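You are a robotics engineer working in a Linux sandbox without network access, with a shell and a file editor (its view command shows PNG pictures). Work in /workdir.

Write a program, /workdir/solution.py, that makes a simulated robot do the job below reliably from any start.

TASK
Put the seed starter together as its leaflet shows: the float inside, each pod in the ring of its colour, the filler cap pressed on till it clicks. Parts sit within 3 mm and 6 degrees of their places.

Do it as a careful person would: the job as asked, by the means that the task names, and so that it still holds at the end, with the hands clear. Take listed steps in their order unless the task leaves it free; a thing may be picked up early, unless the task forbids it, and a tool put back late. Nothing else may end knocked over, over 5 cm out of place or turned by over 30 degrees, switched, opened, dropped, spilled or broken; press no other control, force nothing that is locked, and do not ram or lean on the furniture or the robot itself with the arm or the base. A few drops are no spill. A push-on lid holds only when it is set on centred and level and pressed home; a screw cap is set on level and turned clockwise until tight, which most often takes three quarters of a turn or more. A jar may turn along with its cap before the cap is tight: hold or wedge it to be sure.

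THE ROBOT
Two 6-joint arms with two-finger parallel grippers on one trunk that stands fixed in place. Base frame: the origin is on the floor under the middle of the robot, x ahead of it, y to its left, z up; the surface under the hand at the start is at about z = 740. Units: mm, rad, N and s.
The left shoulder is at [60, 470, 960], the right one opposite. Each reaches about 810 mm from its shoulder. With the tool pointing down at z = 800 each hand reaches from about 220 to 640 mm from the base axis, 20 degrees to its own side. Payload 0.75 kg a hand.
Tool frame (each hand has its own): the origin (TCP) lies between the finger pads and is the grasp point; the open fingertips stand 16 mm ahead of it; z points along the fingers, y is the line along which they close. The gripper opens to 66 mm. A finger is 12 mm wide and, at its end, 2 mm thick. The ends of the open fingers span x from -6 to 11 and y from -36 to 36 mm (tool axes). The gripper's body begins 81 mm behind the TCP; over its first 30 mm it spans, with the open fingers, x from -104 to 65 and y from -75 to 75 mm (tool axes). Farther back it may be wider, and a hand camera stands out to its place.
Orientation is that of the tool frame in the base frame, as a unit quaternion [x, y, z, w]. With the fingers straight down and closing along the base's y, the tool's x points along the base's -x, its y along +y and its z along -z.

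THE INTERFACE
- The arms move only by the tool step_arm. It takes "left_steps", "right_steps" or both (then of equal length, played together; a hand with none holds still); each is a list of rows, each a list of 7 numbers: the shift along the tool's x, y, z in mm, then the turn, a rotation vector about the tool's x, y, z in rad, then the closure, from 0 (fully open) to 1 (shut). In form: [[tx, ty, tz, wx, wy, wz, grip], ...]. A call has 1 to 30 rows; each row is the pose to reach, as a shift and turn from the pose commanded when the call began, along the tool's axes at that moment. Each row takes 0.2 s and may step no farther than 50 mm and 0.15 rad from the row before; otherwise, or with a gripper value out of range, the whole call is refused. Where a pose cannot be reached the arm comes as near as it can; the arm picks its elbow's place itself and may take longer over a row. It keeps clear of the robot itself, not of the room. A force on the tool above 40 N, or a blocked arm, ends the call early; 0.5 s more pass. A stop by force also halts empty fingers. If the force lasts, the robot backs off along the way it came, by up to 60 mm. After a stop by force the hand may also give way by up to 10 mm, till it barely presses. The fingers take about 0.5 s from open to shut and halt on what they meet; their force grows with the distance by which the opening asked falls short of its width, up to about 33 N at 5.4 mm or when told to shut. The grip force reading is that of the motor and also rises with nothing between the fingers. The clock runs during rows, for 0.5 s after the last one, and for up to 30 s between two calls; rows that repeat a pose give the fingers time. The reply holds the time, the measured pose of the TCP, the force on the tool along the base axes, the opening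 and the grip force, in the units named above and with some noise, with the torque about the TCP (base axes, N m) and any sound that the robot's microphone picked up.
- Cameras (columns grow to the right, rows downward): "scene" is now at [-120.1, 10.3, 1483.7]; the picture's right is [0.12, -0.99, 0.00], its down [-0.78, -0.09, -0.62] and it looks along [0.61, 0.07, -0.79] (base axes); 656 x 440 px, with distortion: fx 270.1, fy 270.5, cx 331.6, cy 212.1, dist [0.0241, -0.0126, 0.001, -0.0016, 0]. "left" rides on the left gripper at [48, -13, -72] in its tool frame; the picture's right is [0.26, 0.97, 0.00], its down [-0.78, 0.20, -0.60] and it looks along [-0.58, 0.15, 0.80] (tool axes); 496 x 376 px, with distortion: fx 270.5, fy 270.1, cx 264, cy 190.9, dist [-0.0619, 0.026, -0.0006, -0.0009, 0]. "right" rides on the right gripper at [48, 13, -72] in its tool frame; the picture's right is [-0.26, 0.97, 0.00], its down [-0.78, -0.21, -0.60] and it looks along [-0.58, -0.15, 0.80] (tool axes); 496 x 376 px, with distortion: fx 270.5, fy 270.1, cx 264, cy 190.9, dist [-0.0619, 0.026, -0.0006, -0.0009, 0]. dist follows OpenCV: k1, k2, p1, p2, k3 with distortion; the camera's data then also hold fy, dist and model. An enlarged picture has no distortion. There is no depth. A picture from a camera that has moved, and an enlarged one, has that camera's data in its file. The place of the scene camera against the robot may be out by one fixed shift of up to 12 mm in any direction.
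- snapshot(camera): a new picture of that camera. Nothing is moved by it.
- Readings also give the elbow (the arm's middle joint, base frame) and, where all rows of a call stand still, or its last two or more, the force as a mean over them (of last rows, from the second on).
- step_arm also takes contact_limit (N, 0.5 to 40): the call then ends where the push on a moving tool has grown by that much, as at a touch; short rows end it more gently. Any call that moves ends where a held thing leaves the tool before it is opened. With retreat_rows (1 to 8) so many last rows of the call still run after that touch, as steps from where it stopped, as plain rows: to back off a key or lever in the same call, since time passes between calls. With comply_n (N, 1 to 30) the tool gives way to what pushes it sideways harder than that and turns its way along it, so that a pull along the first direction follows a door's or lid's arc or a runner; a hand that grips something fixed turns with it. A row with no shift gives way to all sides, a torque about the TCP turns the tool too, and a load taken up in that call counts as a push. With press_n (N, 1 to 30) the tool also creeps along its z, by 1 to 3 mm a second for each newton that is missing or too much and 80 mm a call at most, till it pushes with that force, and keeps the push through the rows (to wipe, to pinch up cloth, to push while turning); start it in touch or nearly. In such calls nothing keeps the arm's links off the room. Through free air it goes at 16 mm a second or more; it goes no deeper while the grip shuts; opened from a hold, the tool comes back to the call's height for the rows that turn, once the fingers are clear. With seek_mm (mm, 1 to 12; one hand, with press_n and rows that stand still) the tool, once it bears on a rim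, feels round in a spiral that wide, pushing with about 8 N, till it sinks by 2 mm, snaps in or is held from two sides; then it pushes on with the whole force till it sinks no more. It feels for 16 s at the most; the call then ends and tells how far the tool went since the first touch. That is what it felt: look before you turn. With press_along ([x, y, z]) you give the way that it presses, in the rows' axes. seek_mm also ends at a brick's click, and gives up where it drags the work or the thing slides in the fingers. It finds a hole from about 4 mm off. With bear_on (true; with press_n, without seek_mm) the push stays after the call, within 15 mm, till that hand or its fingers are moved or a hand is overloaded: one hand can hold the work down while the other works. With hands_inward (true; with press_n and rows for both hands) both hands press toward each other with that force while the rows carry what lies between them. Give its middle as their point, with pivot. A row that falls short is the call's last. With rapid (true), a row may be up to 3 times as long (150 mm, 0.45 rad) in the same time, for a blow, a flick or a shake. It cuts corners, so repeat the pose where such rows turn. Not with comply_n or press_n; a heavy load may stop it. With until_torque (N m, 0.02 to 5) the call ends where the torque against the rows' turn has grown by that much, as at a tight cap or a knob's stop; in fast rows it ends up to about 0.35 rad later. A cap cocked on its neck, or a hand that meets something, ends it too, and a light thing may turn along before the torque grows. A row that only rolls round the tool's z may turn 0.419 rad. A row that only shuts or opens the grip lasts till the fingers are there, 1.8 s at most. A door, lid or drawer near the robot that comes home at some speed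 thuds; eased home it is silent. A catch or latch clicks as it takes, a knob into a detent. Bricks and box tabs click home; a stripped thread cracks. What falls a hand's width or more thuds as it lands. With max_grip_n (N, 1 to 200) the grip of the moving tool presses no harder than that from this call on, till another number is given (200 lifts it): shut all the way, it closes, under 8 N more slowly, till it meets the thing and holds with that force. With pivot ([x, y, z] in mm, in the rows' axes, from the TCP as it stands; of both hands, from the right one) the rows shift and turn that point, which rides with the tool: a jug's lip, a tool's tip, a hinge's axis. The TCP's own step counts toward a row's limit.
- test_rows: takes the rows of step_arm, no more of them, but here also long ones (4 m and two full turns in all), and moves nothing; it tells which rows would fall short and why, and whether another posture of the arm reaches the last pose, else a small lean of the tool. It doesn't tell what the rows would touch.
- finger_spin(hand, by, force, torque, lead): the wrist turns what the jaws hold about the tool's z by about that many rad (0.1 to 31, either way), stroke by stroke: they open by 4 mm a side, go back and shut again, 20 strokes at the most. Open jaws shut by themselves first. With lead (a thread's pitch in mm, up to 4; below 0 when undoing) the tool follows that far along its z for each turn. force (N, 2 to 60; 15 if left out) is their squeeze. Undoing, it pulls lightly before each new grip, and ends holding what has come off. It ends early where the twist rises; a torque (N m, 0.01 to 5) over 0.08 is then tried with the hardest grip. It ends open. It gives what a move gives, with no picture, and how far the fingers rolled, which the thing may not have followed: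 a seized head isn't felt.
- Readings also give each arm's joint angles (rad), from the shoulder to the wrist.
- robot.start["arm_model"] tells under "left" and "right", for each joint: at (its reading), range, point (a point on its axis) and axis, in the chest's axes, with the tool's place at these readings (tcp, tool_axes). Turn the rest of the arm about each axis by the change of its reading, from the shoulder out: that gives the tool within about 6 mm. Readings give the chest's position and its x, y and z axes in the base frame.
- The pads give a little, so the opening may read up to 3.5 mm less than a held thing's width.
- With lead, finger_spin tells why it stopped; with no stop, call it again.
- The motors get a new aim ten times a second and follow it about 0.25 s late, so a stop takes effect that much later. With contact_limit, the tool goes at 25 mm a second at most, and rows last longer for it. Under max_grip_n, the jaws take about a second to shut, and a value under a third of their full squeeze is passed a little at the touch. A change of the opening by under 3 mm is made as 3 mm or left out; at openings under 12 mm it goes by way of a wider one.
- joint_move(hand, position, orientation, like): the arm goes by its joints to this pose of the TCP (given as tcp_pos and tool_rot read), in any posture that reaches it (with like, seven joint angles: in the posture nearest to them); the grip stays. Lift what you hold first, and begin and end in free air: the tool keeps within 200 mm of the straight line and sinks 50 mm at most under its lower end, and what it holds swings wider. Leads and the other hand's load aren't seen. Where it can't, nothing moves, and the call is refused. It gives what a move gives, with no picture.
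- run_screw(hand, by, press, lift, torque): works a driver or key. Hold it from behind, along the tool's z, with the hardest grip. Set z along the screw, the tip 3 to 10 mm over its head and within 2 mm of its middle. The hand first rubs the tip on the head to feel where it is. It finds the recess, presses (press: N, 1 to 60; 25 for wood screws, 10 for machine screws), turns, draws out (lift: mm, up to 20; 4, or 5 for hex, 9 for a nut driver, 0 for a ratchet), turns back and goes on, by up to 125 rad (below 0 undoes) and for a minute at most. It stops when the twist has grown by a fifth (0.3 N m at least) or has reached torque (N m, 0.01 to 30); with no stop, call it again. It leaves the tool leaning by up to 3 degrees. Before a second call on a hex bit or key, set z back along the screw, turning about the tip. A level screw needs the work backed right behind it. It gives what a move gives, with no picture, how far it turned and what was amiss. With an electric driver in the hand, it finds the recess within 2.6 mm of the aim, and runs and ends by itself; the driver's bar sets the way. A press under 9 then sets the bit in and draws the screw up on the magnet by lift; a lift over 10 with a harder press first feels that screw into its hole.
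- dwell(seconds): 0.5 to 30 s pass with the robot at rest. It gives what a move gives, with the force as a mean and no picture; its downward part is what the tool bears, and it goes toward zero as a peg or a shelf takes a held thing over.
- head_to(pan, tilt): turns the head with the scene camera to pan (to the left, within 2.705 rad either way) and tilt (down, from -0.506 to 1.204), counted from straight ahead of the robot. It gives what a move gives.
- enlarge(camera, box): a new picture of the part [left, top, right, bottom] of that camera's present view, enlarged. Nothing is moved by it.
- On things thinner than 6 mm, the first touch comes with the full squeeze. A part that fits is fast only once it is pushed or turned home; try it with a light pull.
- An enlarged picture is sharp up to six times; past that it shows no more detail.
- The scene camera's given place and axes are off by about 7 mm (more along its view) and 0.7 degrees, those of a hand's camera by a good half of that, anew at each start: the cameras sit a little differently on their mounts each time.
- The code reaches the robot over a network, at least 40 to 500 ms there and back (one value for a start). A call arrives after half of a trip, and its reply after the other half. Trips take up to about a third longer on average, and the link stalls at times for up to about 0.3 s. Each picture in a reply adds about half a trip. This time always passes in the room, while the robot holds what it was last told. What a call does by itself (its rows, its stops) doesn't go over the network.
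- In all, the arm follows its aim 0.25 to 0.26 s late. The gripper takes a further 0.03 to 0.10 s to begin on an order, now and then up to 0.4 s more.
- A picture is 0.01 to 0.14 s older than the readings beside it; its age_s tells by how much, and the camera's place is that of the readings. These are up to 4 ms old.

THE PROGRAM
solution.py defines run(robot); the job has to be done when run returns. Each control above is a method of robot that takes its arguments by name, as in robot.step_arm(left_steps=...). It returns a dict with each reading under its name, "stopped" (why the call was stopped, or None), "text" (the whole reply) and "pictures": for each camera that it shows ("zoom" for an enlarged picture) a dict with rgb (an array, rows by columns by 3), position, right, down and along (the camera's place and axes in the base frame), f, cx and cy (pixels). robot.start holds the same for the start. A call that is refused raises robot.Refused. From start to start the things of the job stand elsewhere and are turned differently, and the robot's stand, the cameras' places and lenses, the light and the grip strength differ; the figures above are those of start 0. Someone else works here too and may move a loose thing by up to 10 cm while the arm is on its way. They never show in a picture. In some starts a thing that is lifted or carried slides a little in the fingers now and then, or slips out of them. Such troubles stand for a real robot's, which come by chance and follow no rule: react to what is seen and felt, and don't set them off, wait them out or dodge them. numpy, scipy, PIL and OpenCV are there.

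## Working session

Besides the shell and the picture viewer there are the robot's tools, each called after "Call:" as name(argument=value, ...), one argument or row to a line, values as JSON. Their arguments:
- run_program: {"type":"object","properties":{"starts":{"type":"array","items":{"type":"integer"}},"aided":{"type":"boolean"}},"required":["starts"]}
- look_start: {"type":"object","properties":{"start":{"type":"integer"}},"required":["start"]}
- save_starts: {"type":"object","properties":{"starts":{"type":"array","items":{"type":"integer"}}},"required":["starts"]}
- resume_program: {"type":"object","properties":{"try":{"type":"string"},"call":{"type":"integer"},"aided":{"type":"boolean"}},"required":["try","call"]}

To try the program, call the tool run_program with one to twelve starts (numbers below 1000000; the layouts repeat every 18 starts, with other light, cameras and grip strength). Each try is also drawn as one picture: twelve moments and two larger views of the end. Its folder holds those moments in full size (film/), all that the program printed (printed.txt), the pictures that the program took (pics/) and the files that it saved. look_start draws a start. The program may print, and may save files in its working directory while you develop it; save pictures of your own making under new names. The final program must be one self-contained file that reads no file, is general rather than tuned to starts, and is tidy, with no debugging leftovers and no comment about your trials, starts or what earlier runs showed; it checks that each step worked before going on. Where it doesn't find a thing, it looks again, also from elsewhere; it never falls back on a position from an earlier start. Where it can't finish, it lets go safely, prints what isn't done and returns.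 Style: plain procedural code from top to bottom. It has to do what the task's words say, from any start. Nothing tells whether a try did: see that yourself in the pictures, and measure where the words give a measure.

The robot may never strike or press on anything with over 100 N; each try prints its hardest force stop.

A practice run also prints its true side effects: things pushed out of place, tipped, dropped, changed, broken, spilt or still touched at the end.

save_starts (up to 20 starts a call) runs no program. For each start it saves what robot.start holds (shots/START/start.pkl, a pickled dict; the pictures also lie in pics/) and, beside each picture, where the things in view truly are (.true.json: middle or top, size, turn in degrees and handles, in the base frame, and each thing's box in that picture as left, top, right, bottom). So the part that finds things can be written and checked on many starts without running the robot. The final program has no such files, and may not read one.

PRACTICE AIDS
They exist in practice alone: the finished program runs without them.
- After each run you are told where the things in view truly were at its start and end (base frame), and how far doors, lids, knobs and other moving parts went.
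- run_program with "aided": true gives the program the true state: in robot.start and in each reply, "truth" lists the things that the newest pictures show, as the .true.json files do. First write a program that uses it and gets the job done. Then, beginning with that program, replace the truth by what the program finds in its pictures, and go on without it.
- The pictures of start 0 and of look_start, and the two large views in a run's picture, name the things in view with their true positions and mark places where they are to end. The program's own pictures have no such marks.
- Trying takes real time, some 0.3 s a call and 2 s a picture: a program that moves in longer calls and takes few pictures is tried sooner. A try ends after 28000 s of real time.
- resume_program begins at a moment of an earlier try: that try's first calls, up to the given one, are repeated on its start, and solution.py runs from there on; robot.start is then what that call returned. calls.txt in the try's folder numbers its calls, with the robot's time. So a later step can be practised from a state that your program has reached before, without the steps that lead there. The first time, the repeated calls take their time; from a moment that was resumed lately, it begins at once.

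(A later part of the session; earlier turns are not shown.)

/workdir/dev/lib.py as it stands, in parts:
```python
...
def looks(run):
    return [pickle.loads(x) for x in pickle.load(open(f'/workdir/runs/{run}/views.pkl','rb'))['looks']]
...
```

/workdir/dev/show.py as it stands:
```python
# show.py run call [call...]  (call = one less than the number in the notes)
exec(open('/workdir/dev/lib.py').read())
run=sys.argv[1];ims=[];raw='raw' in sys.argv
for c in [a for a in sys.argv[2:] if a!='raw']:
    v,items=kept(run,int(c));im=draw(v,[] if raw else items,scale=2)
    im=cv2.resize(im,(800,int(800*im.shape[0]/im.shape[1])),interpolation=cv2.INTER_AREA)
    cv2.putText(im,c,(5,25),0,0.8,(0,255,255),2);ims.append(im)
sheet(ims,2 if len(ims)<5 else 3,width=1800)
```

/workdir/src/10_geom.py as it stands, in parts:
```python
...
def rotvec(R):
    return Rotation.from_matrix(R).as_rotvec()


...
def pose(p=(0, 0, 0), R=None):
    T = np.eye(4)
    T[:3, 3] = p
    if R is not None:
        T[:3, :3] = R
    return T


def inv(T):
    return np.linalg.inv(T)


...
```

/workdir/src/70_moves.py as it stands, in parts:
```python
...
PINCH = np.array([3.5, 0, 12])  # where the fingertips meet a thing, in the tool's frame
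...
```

View /workdir/pics/a.png

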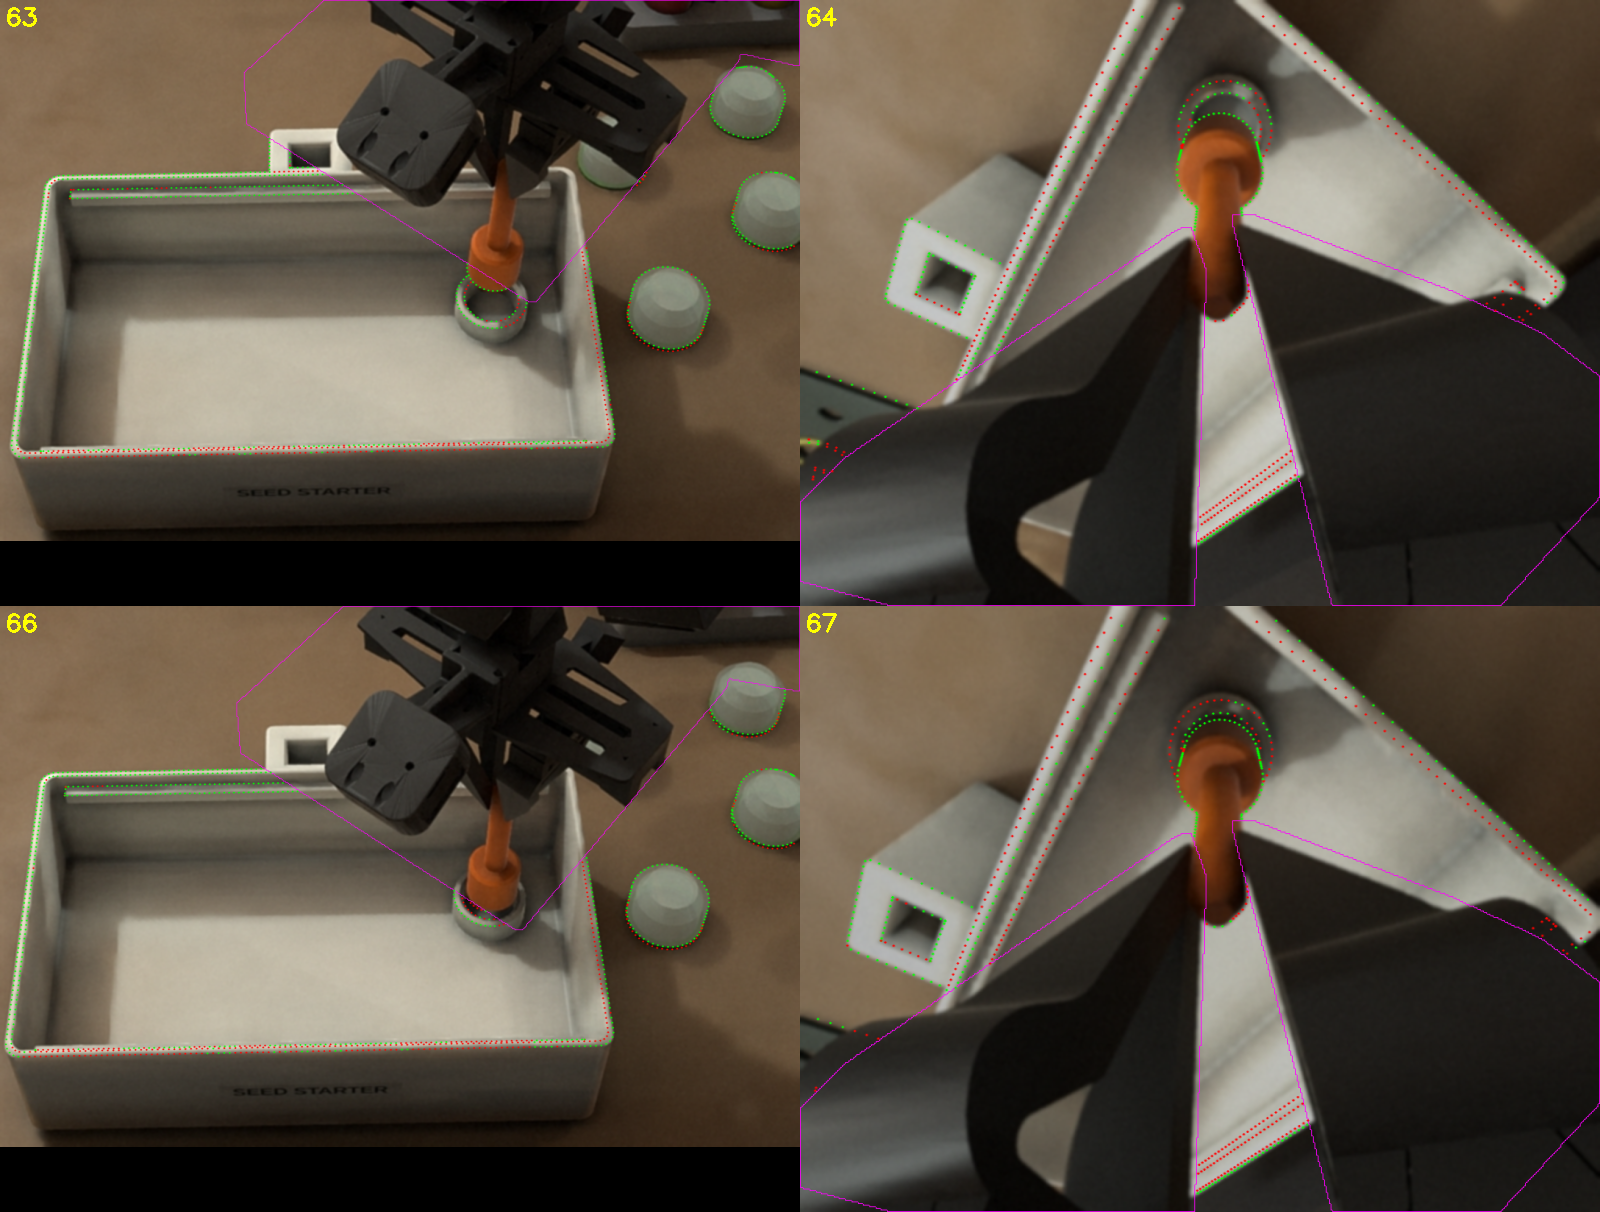

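```bash
cd /workdir && cat src/40_parts.py src/50_views.py; cat dev/lib.py
```

```text
# ---------------------------------------------------------------- the parts (origin under the middle, x to the back)

TABLE = 740.0
COLOURS = ("red", "yellow", "blue")
RINGS = [(x, y) for x in (42, -42) for y in (103, 37, -29)]
TRAY_HOLES = [(x, y) for x in (34, -34) for y in (95, 27, -41)]


def block(x, half, z, corner, bevel, rim=None, lines=None, hides=True):
    """A box with rounded upright corners and bevelled edges."""
    profile = [(0, z[0]), (corner - bevel, z[0]), (corner, z[0] + bevel), (corner, z[1] - bevel),
               (corner - bevel, z[1]), (0, z[1])]
    return solid(profile, (x, 0, 0), (half[0] - corner, half[1] - corner), rim, lines, hides=hides)


def dark_patch(x, half, z):
    return solid([(0.2, z), (0.01, z)], (x, 0, 0.05), half, lines={1: ("light", 1)}, hides=False)


def shape_of(kind, colour=None, seated=False):
    if kind == "tank":
        wall = [(0, 0), (8.5, 0), (8.5, 84.5), (8, 85), (5.5, 85), (5.5, 4), (0, 4)]
        ledge = [(0, 70), (0.1, 70), (0.1, 75.3), (0, 75.3)]
        guide = [(15.2, 4), (19.6, 4), (19.6, 23.6), (15.2, 23.6), (15.2, 4)]
        return [solid(wall, core=(76.5, 136.5), lines={3: ("light", -1), 4: ("light", 1)}),
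                *[solid(ledge, (x, 0, 0), (2.9, 132), lines={2: ("light", -1)}) for x in (-79, 79)],
                solid(guide, (40, -100, 0), lines={2: ("light", -1), 3: ("light", 1)}),
                block(104, (19.5, 23.5), (0, 74.5), 3, 0.5, lines={4: ("light", -1)}),
                dark_patch(104, (8.7, 11.5), 74.5)]
    if kind == "deck":
        rings = [solid([(26.4, 6), (21.4, 6)], (x, y, 0.25), lines={0: (c, -1), 1: not seated and (c, 1)}, hides=False)
                 for (x, y), c in zip(RINGS, colour or ["light"] * 6)]
        return [block(0, (80, 140), (0, 6), 6, 0.6, None if seated else "dark"), block(0, (6, 25), (6, 28), 2, 1),
                solid([(12, 6), (15.7, 6), (15.7, 16.6), (12, 16.6), (12, 6)], (-36, -100, 0))] + rings
    if kind == "lamp":
        return [block(0, (25.2, 120), (0, 21), 5.5, 1.8, "light"), block(55, (40, 14), (2.5, 21), 5.5, 1.8, "light"),
                block(104, (17.3, 18.2), (0, 26), 5.5, 0.8, "light"), dark_patch(0, (6.1, 100.3), 21),
                dark_patch(104, (5.2, 8.2), 26)]
    if kind == "tray":
        return [block(0, (60.3, 130.3), (0, 24), 10, 0.8, lines={4: ("any", -1)})]
    if kind == "post":
        tenon = [(0, 180), (1.55, 180), (1.55, 203), (0.05, 206), (0, 206)]
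        return [block(0, (8, 11), (0, 180), 0.3, 0.1, "any", {3: ("any", 1)}),
                solid(tenon, core=(3.5, 6.5), rim="any", lines={2: ("any", 1), 3: ("any", 1)})]
    if kind == "pod":  # once it is seated, its outline is lost against the ring
        body = [(0, 0), (14.2, 0), (18.7, 45.6), (22, 45.6), (22, 59), (18.2, 59), (18.2, 63), (16.5, 66), (15, 66), (0, 66)]
        return [solid(body, rim=None if seated else colour, lines={8: ("light" if seated else colour, 1)}),
                solid(body, lines={4: ("any", 1), 7: ("any", 1)}, hides=False, fine=True)]
    if kind == "dome":
        return [solid([(0, 2.7), (21.4, 2.7), (21.4, 21), (14, 30), (0, 30)], rim="pale"),
                solid([(0, 0), (21.4, 0), (21.4, 2.7), (0, 2.7)], rim="green", fine=True)]
    if kind == "cap":
        body = [(0, 0), (20.1, 0), (20.1, 15.2), (18.4, 18), (0, 18)]
        return [solid(body, rim="teal"), solid(body, lines={2: ("any", 1), 3: ("any", 1)}, hides=False, fine=True)]
    return [solid([(0, 0), (12.5, 0), (14, 1.5), (14, 25), (12.8, 26.5), (6, 26.5), (6, 94), (3, 100), (0, 100)],
                  rim="orange")]


# Rough bodies for keeping clear: (x, y, half length in x, in y, corner radius, bottom, top).
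BULK = {
    "tank": [(0, 0, 85, 145, 8, 0, 24), (104, 0, 20, 24, 3, 0, 75), *[(x, 0, 3, 145, 0, 24, 85) for x in (-82, 82)],
             *[(0, y, 85, 3, 0, 24, 85) for y in (-142, 142)]],
    "deck": [(0, 0, 80, 140, 6, 0, 6), (0, 0, 6, 25, 2, 6, 28), (-36, -100, 16, 16, 16, 6, 17)],
    "lamp": [(0, 0, 25, 120, 5, 0, 21), (55, 0, 40, 14, 5, 2, 21), (104, 0, 18, 18, 5, 0, 26)],
    "tray": [(0, 0, 60, 130, 10, 0, 24)],
    "post": [(0, 0, 8, 11, 0, 0, 206)],
    "pod": [(0, 0, 17, 17, 17, 0, 46), (0, 0, 22, 22, 22, 46, 59), (0, 0, 17, 17, 17, 59, 77)],
    "dome": [(0, 0, 21.5, 21.5, 21.5, 0, 20), (0, 0, 17, 17, 17, 20, 31)],
    "cap": [(0, 0, 20, 20, 20, 0, 18)],
    "float": [(0, 0, 14, 14, 14, 0, 27), (0, 0, 6, 6, 6, 27, 100)],
}


def finger_edges(gap):
    """The edges of both fingers that their camera sees, in the tool's frame."""
    edges = []
    for side in (-1, 1):
        front, back, root, knuckle = np.array([(9.3, 0.5, 17.7), (-0.85, 0, 17.1), (-20.2, 5.3, -36.6),
                                               (17.5, 18.9, -24.5)]) * (1, side, 1) + (0, side * gap / 2, 0)
        edges += [wire(front, back, (0, -side, 1), "dark"), wire(back, root, (-1, -side, 0), "dark"),
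                  wire(front, knuckle, (1, side, 1), "dark")]
    return edges


def gripper_pieces(gap):
    """Corners of the convex pieces of a gripper in the tool's frame: two fingers, then the body."""
    finger = np.array([(10, 0, 17.7), (-1.5, 0, 17.7), (10, 2.5, 16), (-1.5, 2.5, 16), (-25, 6, -50), (-22, 26, -50),
                       (20, 24, -35), (15, 6, -37), (24, 26, -47), (24, 7, -56), (24, 28, -56)], float)
    fingers = [finger * (1, side, 1) + (0, side * gap / 2, 0) for side in (-1, 1)]
    box = np.array([(x, y, z) for x in (0, 1) for y in (0, 1) for z in (0, 1)])
    return fingers + [low + box * np.subtract(high, low) for low, high in
                      [((-28, -gap / 2 - 30, -85), (28, gap / 2 + 30, -50)), ((-104, -75, -111), (65, 75, -81)),
                       ((30, -28, -100), (68, 28, -64)), ((-45, -45, -230), (45, 45, -111))]]


# ---------------------------------------------------------------- taking pictures

SCENE = {}
PARK = np.array([0, 0.1, 1.5, 0, 1.45, 0])


def cover_arms(view, own=None):
    """Marks what the grippers and arms hide."""
    cover = np.zeros(view["image"].shape[:2], np.uint8)
    cube = np.array([(x, y, z) for x in (-1, 1) for y in (-1, 1) for z in (-1, 1)])
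    for hand in HANDS:
        held = ARM[hand]["held"]
        gap = ARM[hand]["how"]["width"] if held else ARM[hand]["gap"]
        pieces = [apply(tool(hand), piece) for piece in gripper_pieces(gap)[:2 if hand == own else None]]
        if own is None:
            q = ARM[hand]["q"]
            links = [SHOULDER[hand], SHOULDER[hand] + rz(q[0]) @ ry(q[1]) @ UPPER_ARM, apply(tool(hand), (0, 0, -HAND))]
            pieces += [np.vstack([a + 35 * cube, b + 35 * cube]) for a, b in zip(links, links[1:])]
        for piece in pieces:
            local = apply(inv(view["T"]), piece)
            if local[:, 2].min() > 3:
                pixels = to_pixels(view, local)
                cv2.fillConvexPoly(cover, cv2.convexHull(np.round(pixels).astype(np.int32)), 1)
    view["cover"] = cv2.dilate(cover, np.ones((7, 7), np.uint8))
    return view


def scene_box(robot, centre, width):
    """An enlarged picture of the scene camera, round a pixel of its whole picture."""
    size = np.array(SCENE["whole"]["image"].shape[1::-1])
    half = size * np.clip(width / size[0], 1 / 6, 1) / 2
    centre = np.clip(centre, half, size - half)
    box = [int(value) for value in (*(centre - half), *(centre + half))]
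    view = make_view(robot.enlarge(camera="scene", box=box)["pictures"]["zoom"])
    view["T"] = SCENE["fix"] @ view["T"]
    return cover_arms(view)


def zoom(robot, point, span=300):
    """An enlarged picture of the scene camera, span mm wide, round a point."""
    whole = SCENE["whole"]
    return scene_box(robot, project(whole, point), span * whole["f"][0] / apply(inv(whole["T"]), point)[2])


def overview(robot):
    """The whole table from enlarged pictures, redrawn as if the scene camera looked straight down."""
    whole = SCENE["whole"]
    eye = whole["T"][:3, 3]
    view = dict(T=pose(eye, [[0, -1, 0], [-1, 0, 0], [0, 0, -1]]), f=np.full(2, eye[2] - TABLE), dist=[0] * 5,
                centre=np.array([680 - eye[1], 980 - eye[0]]))
    x, y = np.meshgrid(980 - np.arange(800.0), 680 - np.arange(1360.0), indexing="ij")
    ground = np.stack([x, y, np.full(x.shape, TABLE)], axis=-1)
    image, hidden = np.zeros(x.shape + (3,), np.float32), np.ones(x.shape, np.uint8)
    best = np.zeros(x.shape)
    corners = project(whole, [(190, 560, TABLE), (190, -560, TABLE), (980, 0, TABLE)])
    low, high = corners.min(axis=0), corners.max(axis=0)
    for row, count in ((0.26, 3), (0.74, 3)):
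        for column in (np.arange(count) + 0.5) / count:
            tile = scene_box(robot, low + (high - low) * (column, row), 1.08 * (high - low)[0] / count)
            pixels = project(tile, ground.reshape(-1, 3)).reshape(x.shape + (2,))
            margin = np.minimum(pixels, np.array(tile["image"].shape[1::-1]) - 1 - pixels).min(axis=-1)
            better = margin > best
            image[better] = sample(tile["image"], pixels)[better]
            hidden[better] = sample(tile["cover"], pixels)[better]
            best = np.maximum(best, margin)
    return dict(view, image=image, cover=hidden)


def hand_view(robot, hand):
    view = make_view(robot.snapshot(camera=hand)["pictures"][hand])
    view["T"] = tool(hand) @ ARM[hand]["mount"]
    return cover_arms(view, hand)


def find_mount(robot, hand):
    """Finds how the hand's camera sits on the gripper, from the edges of the open fingers. The lightest of all
    pictures so far is kept for each pixel, so that only the fingers stay dark."""
    view = make_view(robot.snapshot(camera=hand)["pictures"][hand])
    view["image"] = ARM[hand]["backdrop"] = np.maximum(view["image"], ARM[hand]["backdrop"])
    view["T"] = inv(ARM[hand]["read"]) @ view["T"]
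    fingers = [(finger_edges(ARM[hand]["gap"]), pose())]
    edges = edges_in_view(view, fingers, pose(), pitch=10)
    _, normals = edge_pixels(view, pose(), edges)
    shifts = np.stack(np.meshgrid(*[np.arange(-16, 17, 2.0)] * 3), axis=-1).reshape(-1, 1, 3)
    pixels = project(view, (edges[0] + shifts).reshape(-1, 3)).reshape(len(shifts), -1, 2)
    light = np.clip(cv2.GaussianBlur(view["image"].max(axis=-1), (0, 0), 1.5), 30, 130) / 100
    score = (sample(light, pixels + 4 * normals) - sample(light, pixels - 4 * normals)).mean(axis=1)
    best = max((fit(view, fingers, pose(shift[0]), [5, 5, 5, 0.4, 0.4, 0.4], spreads=(6, 4, 3, 2, 1, 1))
                for shift in shifts[np.argsort(-score)[:8]]), key=lambda found: found["share"])
    ARM[hand]["mount"] = inv(best["T"]) @ view["T"]
    note("mount", hand, best["share"], best["strength"], difference(best["T"], pose()) / DEGREES)  #D
    return best["share"] > 0.95


def go_to_joints(robot, hand, stations):
    """Goes through the given joint angles at travelling speed."""
    stations = np.array([ARM[hand]["q"], *stations])
    fine = np.vstack([np.linspace(a, b, 12)[:-1] for a, b in zip(stations, stations[1:])] + [stations[-1]])
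    tips = np.array([forward(hand, q)[:3, 3] for q in fine])
    rows = np.maximum(np.linalg.norm(np.diff(tips, axis=0), axis=1) / 34,
                      np.abs(np.diff(fine, axis=0) / [1, 1, 1, 1.3, 1.3, 1.3]).max(axis=1) / 0.075)
    rows = np.r_[0, np.cumsum(rows + 1e-6)]
    marks = eased(int(rows[-1]) + 2) * rows[-1]
    follow(robot, hand, np.stack([np.interp(marks, rows, column) for column in fine.T], axis=1))


def begin(robot):
    """Opens the hands, parks the arms, points the head and gets to know the hands' cameras."""
    for hand in HANDS:
        ARM[hand] = dict(errors=np.zeros(18), spread=np.diag(ERRORS ** 2), base=pose(), tip=pose(), shift=np.zeros(3),
                         twist=np.eye(3), lag=JOINT_LAG.copy(), held=None, backdrop=0, clicked=False, sightings=0)
        ARM[hand]["seen at"] = pose()
    take_in(robot.start)
    for hand, inward in zip(HANDS, (-1, 1)):
        take_command(robot, hand)
        set_jaws(robot, hand, 66)
        find_mount(robot, hand)
        for turn in (0, 0.3, 0.6):
            go_to_joints(robot, hand, [PARK + (inward * turn, 0, 0, 0, 0, 0)])
            if find_mount(robot, hand):
                break
        if turn:
            go_to_joints(robot, hand, [PARK])
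    take_in(robot.head_to(pan=0, tilt=0.85))
    SCENE.update(whole=make_view(robot.snapshot(camera="scene")["pictures"]["scene"]), fix=pose())
import glob,sys,pickle,json
sys.path.insert(0,'/workdir/dev')
from util import pics,rect
for _f in sorted(glob.glob('/workdir/src/*.py')):
    exec(compile(open(_f).read(),_f,'exec'))
def note(*a):print(*[round(x,2) if isinstance(x,float) else x for x in a])
def keep_picture(*a):pass
DEV={}
np.set_printoptions(suppress=True,precision=2,linewidth=200)
def draw(view,items,others=(),scale=2,terms=True):
    im=cv2.resize(np.clip(view['image'][...,::-1],0,255).astype(np.uint8),None,fx=scale,fy=scale,interpolation=cv2.INTER_CUBIC)
    if view['cover'] is not None:
        c,_=cv2.findContours(cv2.resize(view['cover'],None,fx=scale,fy=scale,interpolation=cv2.INTER_NEAREST),cv2.RETR_LIST,cv2.CHAIN_APPROX_SIMPLE)
        cv2.drawContours(im,c,-1,(255,0,255),1)
    for k,(shape,T) in enumerate(items):
        e=edges_in_view(view,[(shape,pose())],T,list(others)+[x for j,x in enumerate(items) if j!=k])
        if len(e[0])<2:continue
        px,n=edge_pixels(view,T,e);o,s=match_edges(view,px,n,e[3],1)
        for p,a,b in zip(px,o,s):
            cv2.circle(im,tuple(np.round((p+0.5)*scale*16-8).astype(int)),14,(0,255,0) if abs(a)<1.2 and b>0.2 else (0,0,255),-1,cv2.LINE_AA,4)
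    return im
def sheet(ims,nc,out='/workdir/pics/a.png',width=1600):
    H=max(i.shape[0] for i in ims);W=max(i.shape[1] for i in ims);nr=(len(ims)+nc-1)//nc
    M=np.zeros((H*nr,W*nc,3),np.uint8)
    for k,i in enumerate(ims):M[k//nc*H:k//nc*H+i.shape[0],k%nc*W:k%nc*W+i.shape[1]]=i
    if M.shape[1]>width:M=cv2.resize(M,None,fx=width/M.shape[1],fy=width/M.shape[1],interpolation=cv2.INTER_AREA)
    cv2.imwrite(out,M)
from scipy.spatial import cKDTree
def dims(maker,par,free,obs,spreads=(6,4,3,2,1.5,1,1),psig=3.0):
    """obs: list of dict(views,T,sigma,others)"""
    par=dict(par);par0=dict(par)
    for spread in spreads:
        n=len(free);H=np.zeros((n+6*len(obs),)*2);g=np.zeros(len(H));S=maker(**par)
        SP=[maker(**{**par,k:par[k]+0.02}) for k in free];tot=0;ok=0
        for j,o in enumerate(obs):
            o.setdefault('prior',o['T'].copy())
            for v in o['views']:
                e=edges_in_view(v,[(S,pose())],o['T'],o.get('others',()))
                if len(e[0])<5:continue
                off,w,J=edge_terms(v,o['T'],e,spread);w=np.minimum(w/0.4,1)**2;px,nr=edge_pixels(v,o['T'],e)
                A=np.zeros((len(off),len(H)));A[:,n+6*j:n+6*j+6]=J
                for i,s in enumerate(SP):
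                    e2=edges_in_view(v,[(s,pose())],o['T'],o.get('others',()))
                    d,k=cKDTree(e2[0]).query(e[0])
                    A[:,i]=np.sum((project(v,apply(o['T'],e2[0][k]))-px)*nr,1)/0.02*(d<0.15)
                w=w/(1+(off/(0.9*spread))**2)**2*0.3
                H+=A.T@(A*w[:,None]);g+=A.T@(w*off);tot+=len(off);ok+=(np.abs(off)<1.2).sum()
            b=1/(np.array(o['sigma'])*np.r_[1,1,1,[np.pi/180]*3])**2
            s=slice(n+6*j,n+6*j+6);H[s,s]+=np.diag(b);g[s]+=b*difference(o['prior'],o['T'])
        H[:n,:n]+=np.eye(n)/psig**2;g[:n]+=np.array([par0[k]-par[k] for k in free])/psig**2
        x=np.linalg.solve(H,g)
        for i,k in enumerate(free):par[k]+=x[i]
        for j,o in enumerate(obs):o['T']=nudged(o['T'],x[n+6*j:n+6*j+6])
    sd=np.sqrt(np.diag(np.linalg.inv(H)))
    print(f'{ok}/{tot}',' '.join(f'{k}={par[k]:.2f}({sd[i]:.2f})' for i,k in enumerate(free)))
    return par
def crop(view,shape,T,im,scale=2,m=25):
    e=edges_in_view(view,[(shape,pose())],T);px=project(view,apply(T,e[0]))*scale
    a=np.maximum(px.min(0)-m,0).astype(int);b=(px.max(0)+m).astype(int)
    c=im[a[1]:b[1],a[0]:b[0]];f=min(530/c.shape[1],440/c.shape[0])
    return cv2.resize(c,None,fx=f,fy=f,interpolation=cv2.INTER_AREA if f<1 else cv2.INTER_CUBIC)
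import inspect
def defaults(f):return {k:v.default for k,v in inspect.signature(f).parameters.items()}
DEG=np.array([1,1,1,57.3,57.3,57.3])
def load_log(run):
    st,L=pickle.load(open(f'/workdir/runs/{run}/log.pkl','rb'))
    F=[f for f in sorted(glob.glob(f'/workdir/runs/{run}/pics/*.png'),key=lambda f:int(f.split('/')[-1].split('_')[0]))]
    n=sum(len(x[2]['pictures']) for x in L);F=F[len(F)-n:]
    for x in L:
        for p in x[2]['pictures'].values():p['file']=F.pop(0)
    return st,L
def with_rgb(r):
    return dict(r,pictures={c:dict(p,rgb=cv2.imread(p['file'])[...,::-1].copy()) for c,p in r['pictures'].items()})
class Done(BaseException):pass
class Replay:
    class Refused(Exception):pass
    def __init__(s,run,stop=None):s.start,s.L=load_log(run);s.i=0;s.stop=stop
    def __getattr__(s,name):
        def call(**k):
            if s.i>=len(s.L) or s.i==s.stop:raise Done()
            n,a,r=s.L[s.i]
            if n!=name or a.get('camera')!=k.get('camera'):print('replay diverged at',s.i,n,name);raise Done()
            s.i+=1;return with_rgb(r)
        return call

def kept(run,call):
    """The view of a call, with the state that the program had then."""
    st,L=load_log(run);V=pickle.load(open(f'/workdir/runs/{run}/views.pkl','rb'))
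    v=make_view(list(with_rgb(L[call][2])['pictures'].values())[0])
    if call not in V:return v,[]
    k=V[call];v['T']=k['T'];ARM.update({h:{**dict(errors=np.zeros(18),base=pose(),tip=pose(),how=dict(width=a.get('width'))),**a} for h,a in k['arm'].items()});cover_arms(v,k['hand'])
    return v,[(t[3] if len(t)>3 else shape_of(t[0],t[1]),t[2]) for t in k['things']]
def looks(run):
    return [pickle.loads(x) for x in pickle.load(open(f'/workdir/runs/{run}/views.pkl','rb'))['looks']]
_LOGS={}
def restore(run,s):
    """Sets the program's state to what it was before a look; gives a robot that replays from there."""
    import copy;s=copy.deepcopy(s)
    THINGS[:]=[dict(t,shape=shape_of(*t['shape'][0],**t['shape'][1])) for t in s['things']]
    for t in THINGS:t['on']=None if t['on'] is None else THINGS[t['on']]
    for h,a in s['arm'].items():ARM[h]=dict(a,held=None if a['held'] is None else THINGS[a['held']],goal=a['goal'] and (THINGS[a['goal'][0]],a['goal'][1]))
    SCENE.update(s['scene']);SCENE['whole']['image']=np.zeros(SCENE['whole']['image'],np.float32)
    if run not in _LOGS:_LOGS[run]=Replay(run)
    r=_LOGS[run];r.i=s['call'];DEV['log']=r.L
    return r,s['hand'],[THINGS[i] for i in s['args']]
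```

```bash
cd /workdir && sed -n '/^\[473 /,$p' runs/021_start26/notes.txt | grep -v settle | grep -vE "assembly|seated|state" | cut -c1-290
```

```text
[473 648s] ===== dome
[473 648s] plan dome [449.9 -337.8 739.7] 6.81 right 0 30.00
[473 648s] travel right [450.6 -371.0 814.7] height 814.70 spare 0 (196 35)
[475 656s] locate 8 [2.3 0.6] [-0.6 -0.9 0.1 0.2 -0.6 0.0] 0.65 332
[475 656s] look_at dome [-0.3 0.7 0.2 -0.1 0.0 -0.1] [-0.4 0.9 0.2 0.1 -0.0 -0.0] ((0.78 88) (0.54 214))
[477 659s] locate 8 [2.0 0.6] [0.1 -0.0 -0.2 -0.0 0.3 -0.3] 0.62 250
[477 659s] look_at dome [-0.0 -0.4 0.4 -0.2 0.0 0.1] [-0.0 -0.6 0.7 -0.0 -0.0 0.0] ((0.74 106) (0.52 137))
[479 662s] locate 8 [1.6 0.5] [-0.0 -0.0 0.0 0.2 0.1 0.1] 0.61 250
[479 662s] look_at dome [-0.3 0.1 -0.2 0.1 0.1 -0.2] [-0.3 -0.0 -0.3 -0.3 -0.1 -0.0] ((0.66 101) (0.51 128))
[480 666s] shut dome 42.50 8.30
[481 667s] travel right [272.9 114.7 900.9] height 917.77 spare 0 (35 25)
[484 673s] locate 1 [2.2 0.6] [-0.6 -1.1 -1.7 -0.2 0.3 0.1] 0.83 346
[484 673s]   slides (32 26 38 35 -9 29 17 38 18 28)
[484 673s] observe [-0.2 -0.3 -0.0 0.2 -0.1 0.1] [0.1 0.2 -0.6 -0.9 0.4 -0.0] [0.0 -0.3 0.1 0.0 0.2 -0.0] ((0.56 58) (0.00 0) (0.89 85) (0.89 234) (0.65 137) (0.95 272) (0.96 84) (0.75 9))
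[489 678s] locate 1 [1.9 0.6] [0.5 1.6 1.7 0.0 -0.2 -0.1] 0.83 319
[489 678s]   slides (12 8 11 24 4 0 5 11 6 10)
[489 678s] observe [-0.1 0.0 0.2 0.0 0.0 0.0] [-0.0 -0.0 0.1 0.2 -0.1 -0.0] [-0.1 0.2 0.0 0.0 0.1 -0.0] ((0.45 55) (0.00 0) (0.79 80) (0.89 203) (0.67 142) (0.94 243) (0.95 40) (0.00 0))
[489 678s] lined [2.6 2.3 -9.6 -10.1 3.8 0.3]
[497 685s] locate 1 [2.2 0.6] [-1.0 -0.4 -1.3 -0.2 -0.5 0.3] 0.77 272
[497 685s]   slides (30 22 19 17 19 -3 26 20 25 5)
[497 685s] observe [-0.1 -0.2 1.6 0.2 0.5 -0.1] [0.0 0.1 -0.2 -0.2 0.2 -0.0] [-0.3 0.6 0.1 -0.3 -0.0 0.0] ((0.46 55) (0.00 0) (0.72 60) (0.92 209) (0.72 147) (0.96 274) (0.82 23) (0.00 0))
[497 685s] lined [2.1 1.2 -0.0 0.6 0.2 -0.2]
[500 687s] locate 1 [1.0 0.3] [0.4 0.5 -0.7 0.0 -0.4 0.1] 0.76 270
[500 687s]   slides (30 25 20 22 11 -3 26 20 29 17)
[500 687s] observe [0.2 -0.0 0.6 0.0 0.2 -0.1] [-0.1 -0.1 -0.0 -0.2 0.2 -0.0] [0.4 0.4 0.1 -0.1 0.2 -0.0] ((0.46 55) (0.00 0) (0.73 61) (0.91 206) (0.72 147) (0.96 271) (0.70 20) (0.00 0))
[500 687s] lined [2.3 1.4 -0.2 1.5 0.0 -0.3]
[503 689s] locate 1 [1.0 0.4] [0.1 0.0 0.0 0.1 -0.1 -0.1] 0.81 291
[503 689s]   slides (30 25 18 24 19 -3 23 20 23 6)
[503 689s] observe [-0.0 -0.0 0.0 -0.0 0.0 0.0] [0.0 0.0 -0.1 -0.1 0.1 -0.0] [-0.2 -0.4 0.1 0.1 0.0 -0.0] ((0.45 54) (0.00 0) (0.71 60) (0.89 197) (0.74 150) (0.97 270) (0.86 25) (0.00 0))
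[503 689s] lined [2.2 0.6 0.4 2.0 0.2 -0.6]
[504 692s] enter (1.87 8.90 0.48) [1.2 4.4 5.1]
[505 696s] wiggled (1.58 8.11 0.22) [-3.5 -9.8 8.3]
[511 700s] locate 1 [1.2 0.4] [-0.3 -0.6 -1.3 -0.5 0.2 0.1] 0.78 285
[511 700s]   slides (9 17 20 29 -12 27 29 3 23 16)
[511 700s] observe [-0.1 0.0 0.0 -0.1 0.1 0.1] [-0.0 -0.1 0.1 -0.1 -0.1 0.0] [0.2 -1.2 -0.1 0.4 -0.1 -0.0] ((0.53 62) (0.00 0) (0.72 61) (0.90 204) (0.73 148) (0.94 253) (0.90 27) (0.00 0))
[511 700s] lined [2.7 2.3 -2.8 0.3 0.5 -0.1]
[518 706s] locate 1 [1.2 0.4] [-0.1 0.2 1.1 0.1 -0.2 0.0] 0.81 299
[518 706s]   slides (32 27 9 27 9 19 27 9 27 8)
[518 706s] observe [0.0 0.0 0.1 -0.0 0.1 -0.0] [0.4 0.6 -1.7 -1.7 1.2 -0.0] [-0.0 -0.0 -0.1 0.0 -0.2 -0.0] ((0.52 58) (0.00 0) (0.75 64) (0.90 192) (0.75 149) (0.96 259) (0.86 36) (0.00 0))
[518 706s] lined [1.1 -1.0 -0.4 2.8 0.5 0.9]
[525 711s] locate 1 [1.1 0.4] [0.2 0.1 -0.1 0.3 -0.0 -0.1] 0.81 310
[525 711s]   slides (32 25 22 29 12 2 27 11 13 12)
[525 711s] observe [0.0 -0.0 0.1 -0.0 0.1 0.0] [0.0 0.1 -0.0 0.0 -0.1 0.0] [0.0 0.1 -0.0 -0.1 -0.1 -0.0] ((0.57 57) (0.00 0) (0.74 66) (0.92 183) (0.75 151) (0.97 231) (0.76 40) (0.00 0))
[525 711s] lined [0.6 -2.4 1.2 4.7 0.7 2.1]
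[531 717s] locate 1 [1.6 0.5] [0.4 0.2 0.2 0.1 -0.2 0.0] 0.80 289
[531 717s]   slides (23 20 28 30 13 14 33 29 26 5)
[531 717s] observe [-0.1 0.0 0.0 -0.0 0.0 0.0] [-0.0 -0.1 0.1 -0.2 -0.1 0.0] [-0.1 0.0 -0.0 0.0 -0.1 -0.0] ((0.60 66) (0.00 0) (0.74 67) (0.90 192) (0.72 148) (0.96 236) (0.80 26) (0.00 0))
[531 717s] lined [2.1 2.6 -3.8 -1.3 2.4 0.2]
[539 723s] locate 1 [1.3 0.4] [-0.2 0.2 -0.6 -0.4 -0.2 0.1] 0.77 273
[539 723s]   slides (-9 4 8 20 -2 15 19 -9 9 5)
[539 723s] observe [-0.0 -0.0 0.2 0.0 0.1 0.0] [-0.2 -0.2 0.1 -0.3 0.1 -0.1] [-0.4 -0.7 -0.1 0.2 -0.2 -0.0] ((0.46 45) (0.00 0) (0.75 62) (0.89 188) (0.68 135) (0.94 240) (0.91 66) (0.00 0))
[539 723s] lined [4.7 3.5 -8.8 3.3 1.2 1.9]
[547 731s] locate 1 [1.6 0.5] [-0.0 -0.4 -0.3 0.1 -0.2 0.1] 0.79 248
[547 731s]   slides (-7 18 0 8 -7 -1 18 4 18 4)
[547 731s] observe [-0.1 -0.1 0.3 0.0 0.1 0.0] [-0.2 -0.1 -0.1 -0.4 0.3 -0.1] [0.4 0.6 -0.0 -0.2 0.2 -0.0] ((0.51 38) (0.00 0) (0.65 51) (0.91 181) (0.65 119) (0.98 222) (0.94 80) (0.00 0))
[547 731s] lined [3.0 -2.4 -3.4 5.8 -0.5 1.7]
[547 731s] SETBACK the dome cannot be lined up with its seat
[548 733s] travel right [472.9 -472.1 1046.0] height 900.49 spare 0 (3 196)
[555 739s] ===== dome
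[555 739s] travel right [286.3 130.0 876.5] height 906.49 spare 0 (197 5)
[558 747s] locate 1 [2.2 0.6] [-0.5 0.0 -0.7 -0.6 0.1 0.2] 0.82 346
[558 747s]   slides (4 3 9 -3 -11 0 -6 4 1 3)
[558 747s] observe [-0.4 -0.6 -0.3 0.6 -0.3 0.1] [-1.1 -1.4 0.5 -2.7 -0.9 -0.1] [-0.2 -0.1 -0.4 -0.3 0.1 -0.0] ((0.31 26) (0.00 0) (0.80 73) (0.90 223) (0.55 94) (0.94 263) (0.95 106) (0.00 0))
[558 747s] SETBACK the dome is not seen where it should be
[558 747s] real 905.69 cpu 123.36
```

```bash
cd /workdir && python3 dev/show.py 021_start26 478 483 488 496 538 557 && echo ok
```

```text
ok
```

View /workdir/pics/a.png

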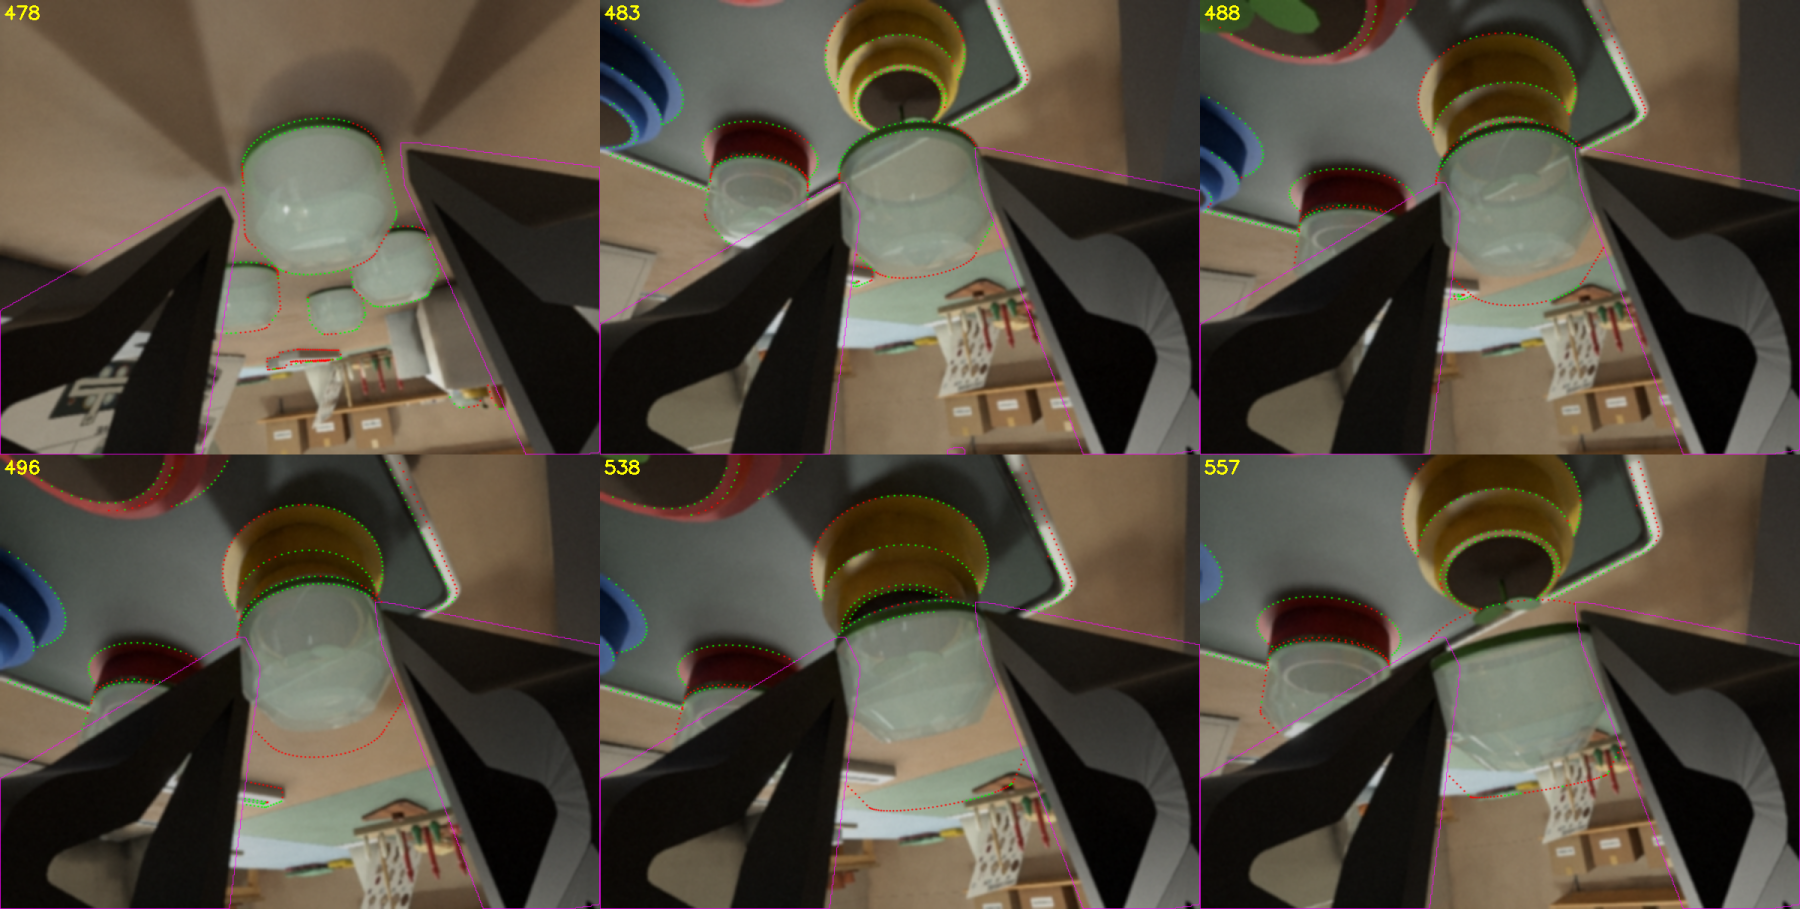

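```bash
cd /workdir && cat > dev/holds.py <<'EOF'
exec(open('/workdir/dev/lib.py').read())
for run in sys.argv[1:]:
    Ls=looks(run);prev=None;print('==',run)
    line=''
    for s in Ls:
        a=s['arm'][s['hand']]
        if s['name']!='observe' or a['held'] is None:
            if line:print(line)
            line='';prev=None;continue
        t=s['things'][a['held']];G=pose(PINCH)
        if prev is None:line=f"{t['kind']}@{s['call']}";first=a['hold']
        else:
            M=inv(G)@a['hold']@inv(prev)@G;d=np.r_[M[:3,3],np.degrees(rotvec(M[:3,:3]))]
            line+=' ['+' '.join('%.0f'%x for x in d)+']' if np.abs(d).max()>2 else ' .'
        prev=a['hold']
EOF
python3 dev/holds.py 021_start2{2,6,7,8,9} 021_start30 | grep -E "\[|=="
```

```text
== 021_start22
pod@248 [1 0 3 0 -1 -0] .
lamp@672 [-0 0 0 0 -5 -0] . .
== 021_start26
pod@417 [-0 0 -0 2 -0 -2] .
== 021_start27
pod@350 [-10 -0 8 -2 -1 2] . [-0 -0 1 1 -7 -1]
== 021_start28
deck@95 [1 -0 3 -0 0 0] . .
pod@361 [-2 -0 -1 0 -0 -0] .
dome@501 [-0 0 4 0 3 -0] .
dome@566 [-0 -0 0 0 2 -0] .
== 021_start29
pod@269 [-1 -0 -1 -3 -1 1] .
dome@499 [-0 0 -0 0 3 -0] .
post@602 . . . [-0 0 -0 -1 -4 0]
== 021_start30
dome@563 [-0 0 0 -1 2 0] .
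post@596 . . [0 0 -0 -0 -5 1]
lamp@642 . . [10 -1 -6 -1 2 -1] [-2 2 3 0 -8 -0] [-1 -0 2 -0 -3 0] [-2 0 0 0 -4 0] . . . . . . .
lamp@788 [2 -0 -3 2 1 1] . [-0 -0 -0 0 -4 -0] [-6 0 5 1 -9 0] . [-1 0 1 0 -8 0] [-1 0 1 0 -6 -0] . [-1 -0 1 0 -3 0] [-0 -0 0 -0 -4 0]
```

```bash
cd /workdir && sed -n '/^\[63[0-9] /,/^\[679 /p' runs/021_start30/notes.txt | grep -v settle | grep -vE "assembly|seated|state|slides|locate" | cut -c1-250 | sed 's/((.*//' 
```

```text
[631 707s] look_at lamp [0.0 0.0 -0.1 0.0 -0.0 0.0] [-0.1 0.0 0.0 -0.0 0.0 -0.0] 
[633 709s] look_at lamp [0.0 0.0 -0.1 0.0 -0.0 0.0] [-0.1 0.0 0.0 -0.0 0.0 -0.1] 
[639 714s] shut lamp 27.30 32.30
[640 716s] travel right [388.5 -160.2 1066.3] height 1050.72 spare 0 (262 173)
[641 720s] travel left [365.2 18.1 1033.8] height 1058.69 spare 0 (22 25)
[645 726s] observe [-0.4 -0.3 -0.3 0.3 -0.2 0.7] [0.1 -0.2 -0.1 0.3 -0.0 0.3] [0.6 -2.6 0.7 0.2 0.1 0.6] 
[653 732s] observe [0.2 -0.3 0.0 0.2 -0.0 0.2] [0.1 -0.2 -0.1 0.3 -0.0 0.3] [0.0 -0.5 0.2 0.0 -0.0 0.1] 
[653 732s] lined [0.1 -0.2 1.7 0.1 -0.2 0.3]
[654 735s] enter (2.26 21.07 0.72) [1.4 -3.7 6.2]
[655 739s] wiggled (11.13 7.60 3.31) [5.0 -9.9 4.0]
[658 739s] observe [0.6 -3.7 3.1 -0.5 0.0 0.6] [-0.1 -0.3 0.2 0.1 0.1 0.1] [0.6 1.1 0.3 -0.1 0.1 -0.3] 
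[658 739s] entered (23.54 10.66 5.13)
[659 743s] down (14.52 -6.97 2.52) [3.0 -10.1 3.2]
[662 743s] observe [1.8 -1.2 -0.5 -0.5 -0.0 0.0] [2.5 0.2 -2.7 -0.0 -2.8 -0.0] [3.0 -0.2 0.9 0.2 1.0 -0.1] 
[662 743s] seen 9.42 -4.56 6.68
[663 752s] down (11.82 -12.23 3.21) [6.1 -9.5 3.3]
[666 752s] observe [2.8 1.0 -2.6 0.4 0.4 -0.7] [1.2 -0.0 -1.8 0.1 -1.7 0.0] [-3.6 -0.8 -2.3 0.5 -1.1 -0.4] 
[666 752s] seen 4.96 -15.48 1.86
[667 760s] down (10.72 -16.04 3.32) [5.1 -9.1 -1.0]
[670 760s] observe [1.6 0.0 -0.7 -0.7 -0.5 1.0] [3.9 0.3 -5.7 0.0 -5.7 -0.1] [-0.2 1.9 0.6 -0.6 -0.1 -0.1] 
[670 760s] seen 4.29 -10.31 2.06
[670 760s] SETBACK the lamp does not go home
[671 765s] travel left [483.8 463.6 1044.2] height 1035.15 spare -0.15 (-7 225)
[672 769s] travel right [471.2 -471.7 1047.8] height 1047.79 spare 0 (172 261)
```

```bash
cd /workdir && python3 dev/show.py 021_start30 651 652 650 656 657 655 && echo ok; sed -n '/^\[645 /,/^\[658 /p' runs/021_start30/notes.txt | grep -E "settle|observe" | cut -c1-300
```

```text
ok
[645 726s] observe [-0.4 -0.3 -0.3 0.3 -0.2 0.7] [0.1 -0.2 -0.1 0.3 -0.0 0.3] [0.6 -2.6 0.7 0.2 0.1 0.6] ((0.81 318) (0.30 56) (0.72 98) (0.00 0) (0.80 1341) (0.88 371) (0.00 0) (0.89 34) (0.92 111))
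[646 729s]   settle [-0.8 -0.4 1.2 -0.1 0.0 0.0]
[647 730s]   settle [0.8 0.2 2.7 0.2 -0.5 0.0]
[648 730s]   settle [0.6 0.5 3.4 0.0 -0.4 0.1]
[649 731s]   settle [1.1 -0.3 3.6 -0.4 -0.5 0.3]
[650 732s]   settle [0.1 -0.1 1.6 0.1 -0.1 0.1]
[653 732s] observe [0.2 -0.3 0.0 0.2 -0.0 0.2] [0.1 -0.2 -0.1 0.3 -0.0 0.3] [0.0 -0.5 0.2 0.0 -0.0 0.1] ((0.82 320) (0.29 53) (0.68 87) (0.00 0) (0.81 1345) (0.88 331) (0.00 0) (0.86 19) (0.96 93))
```

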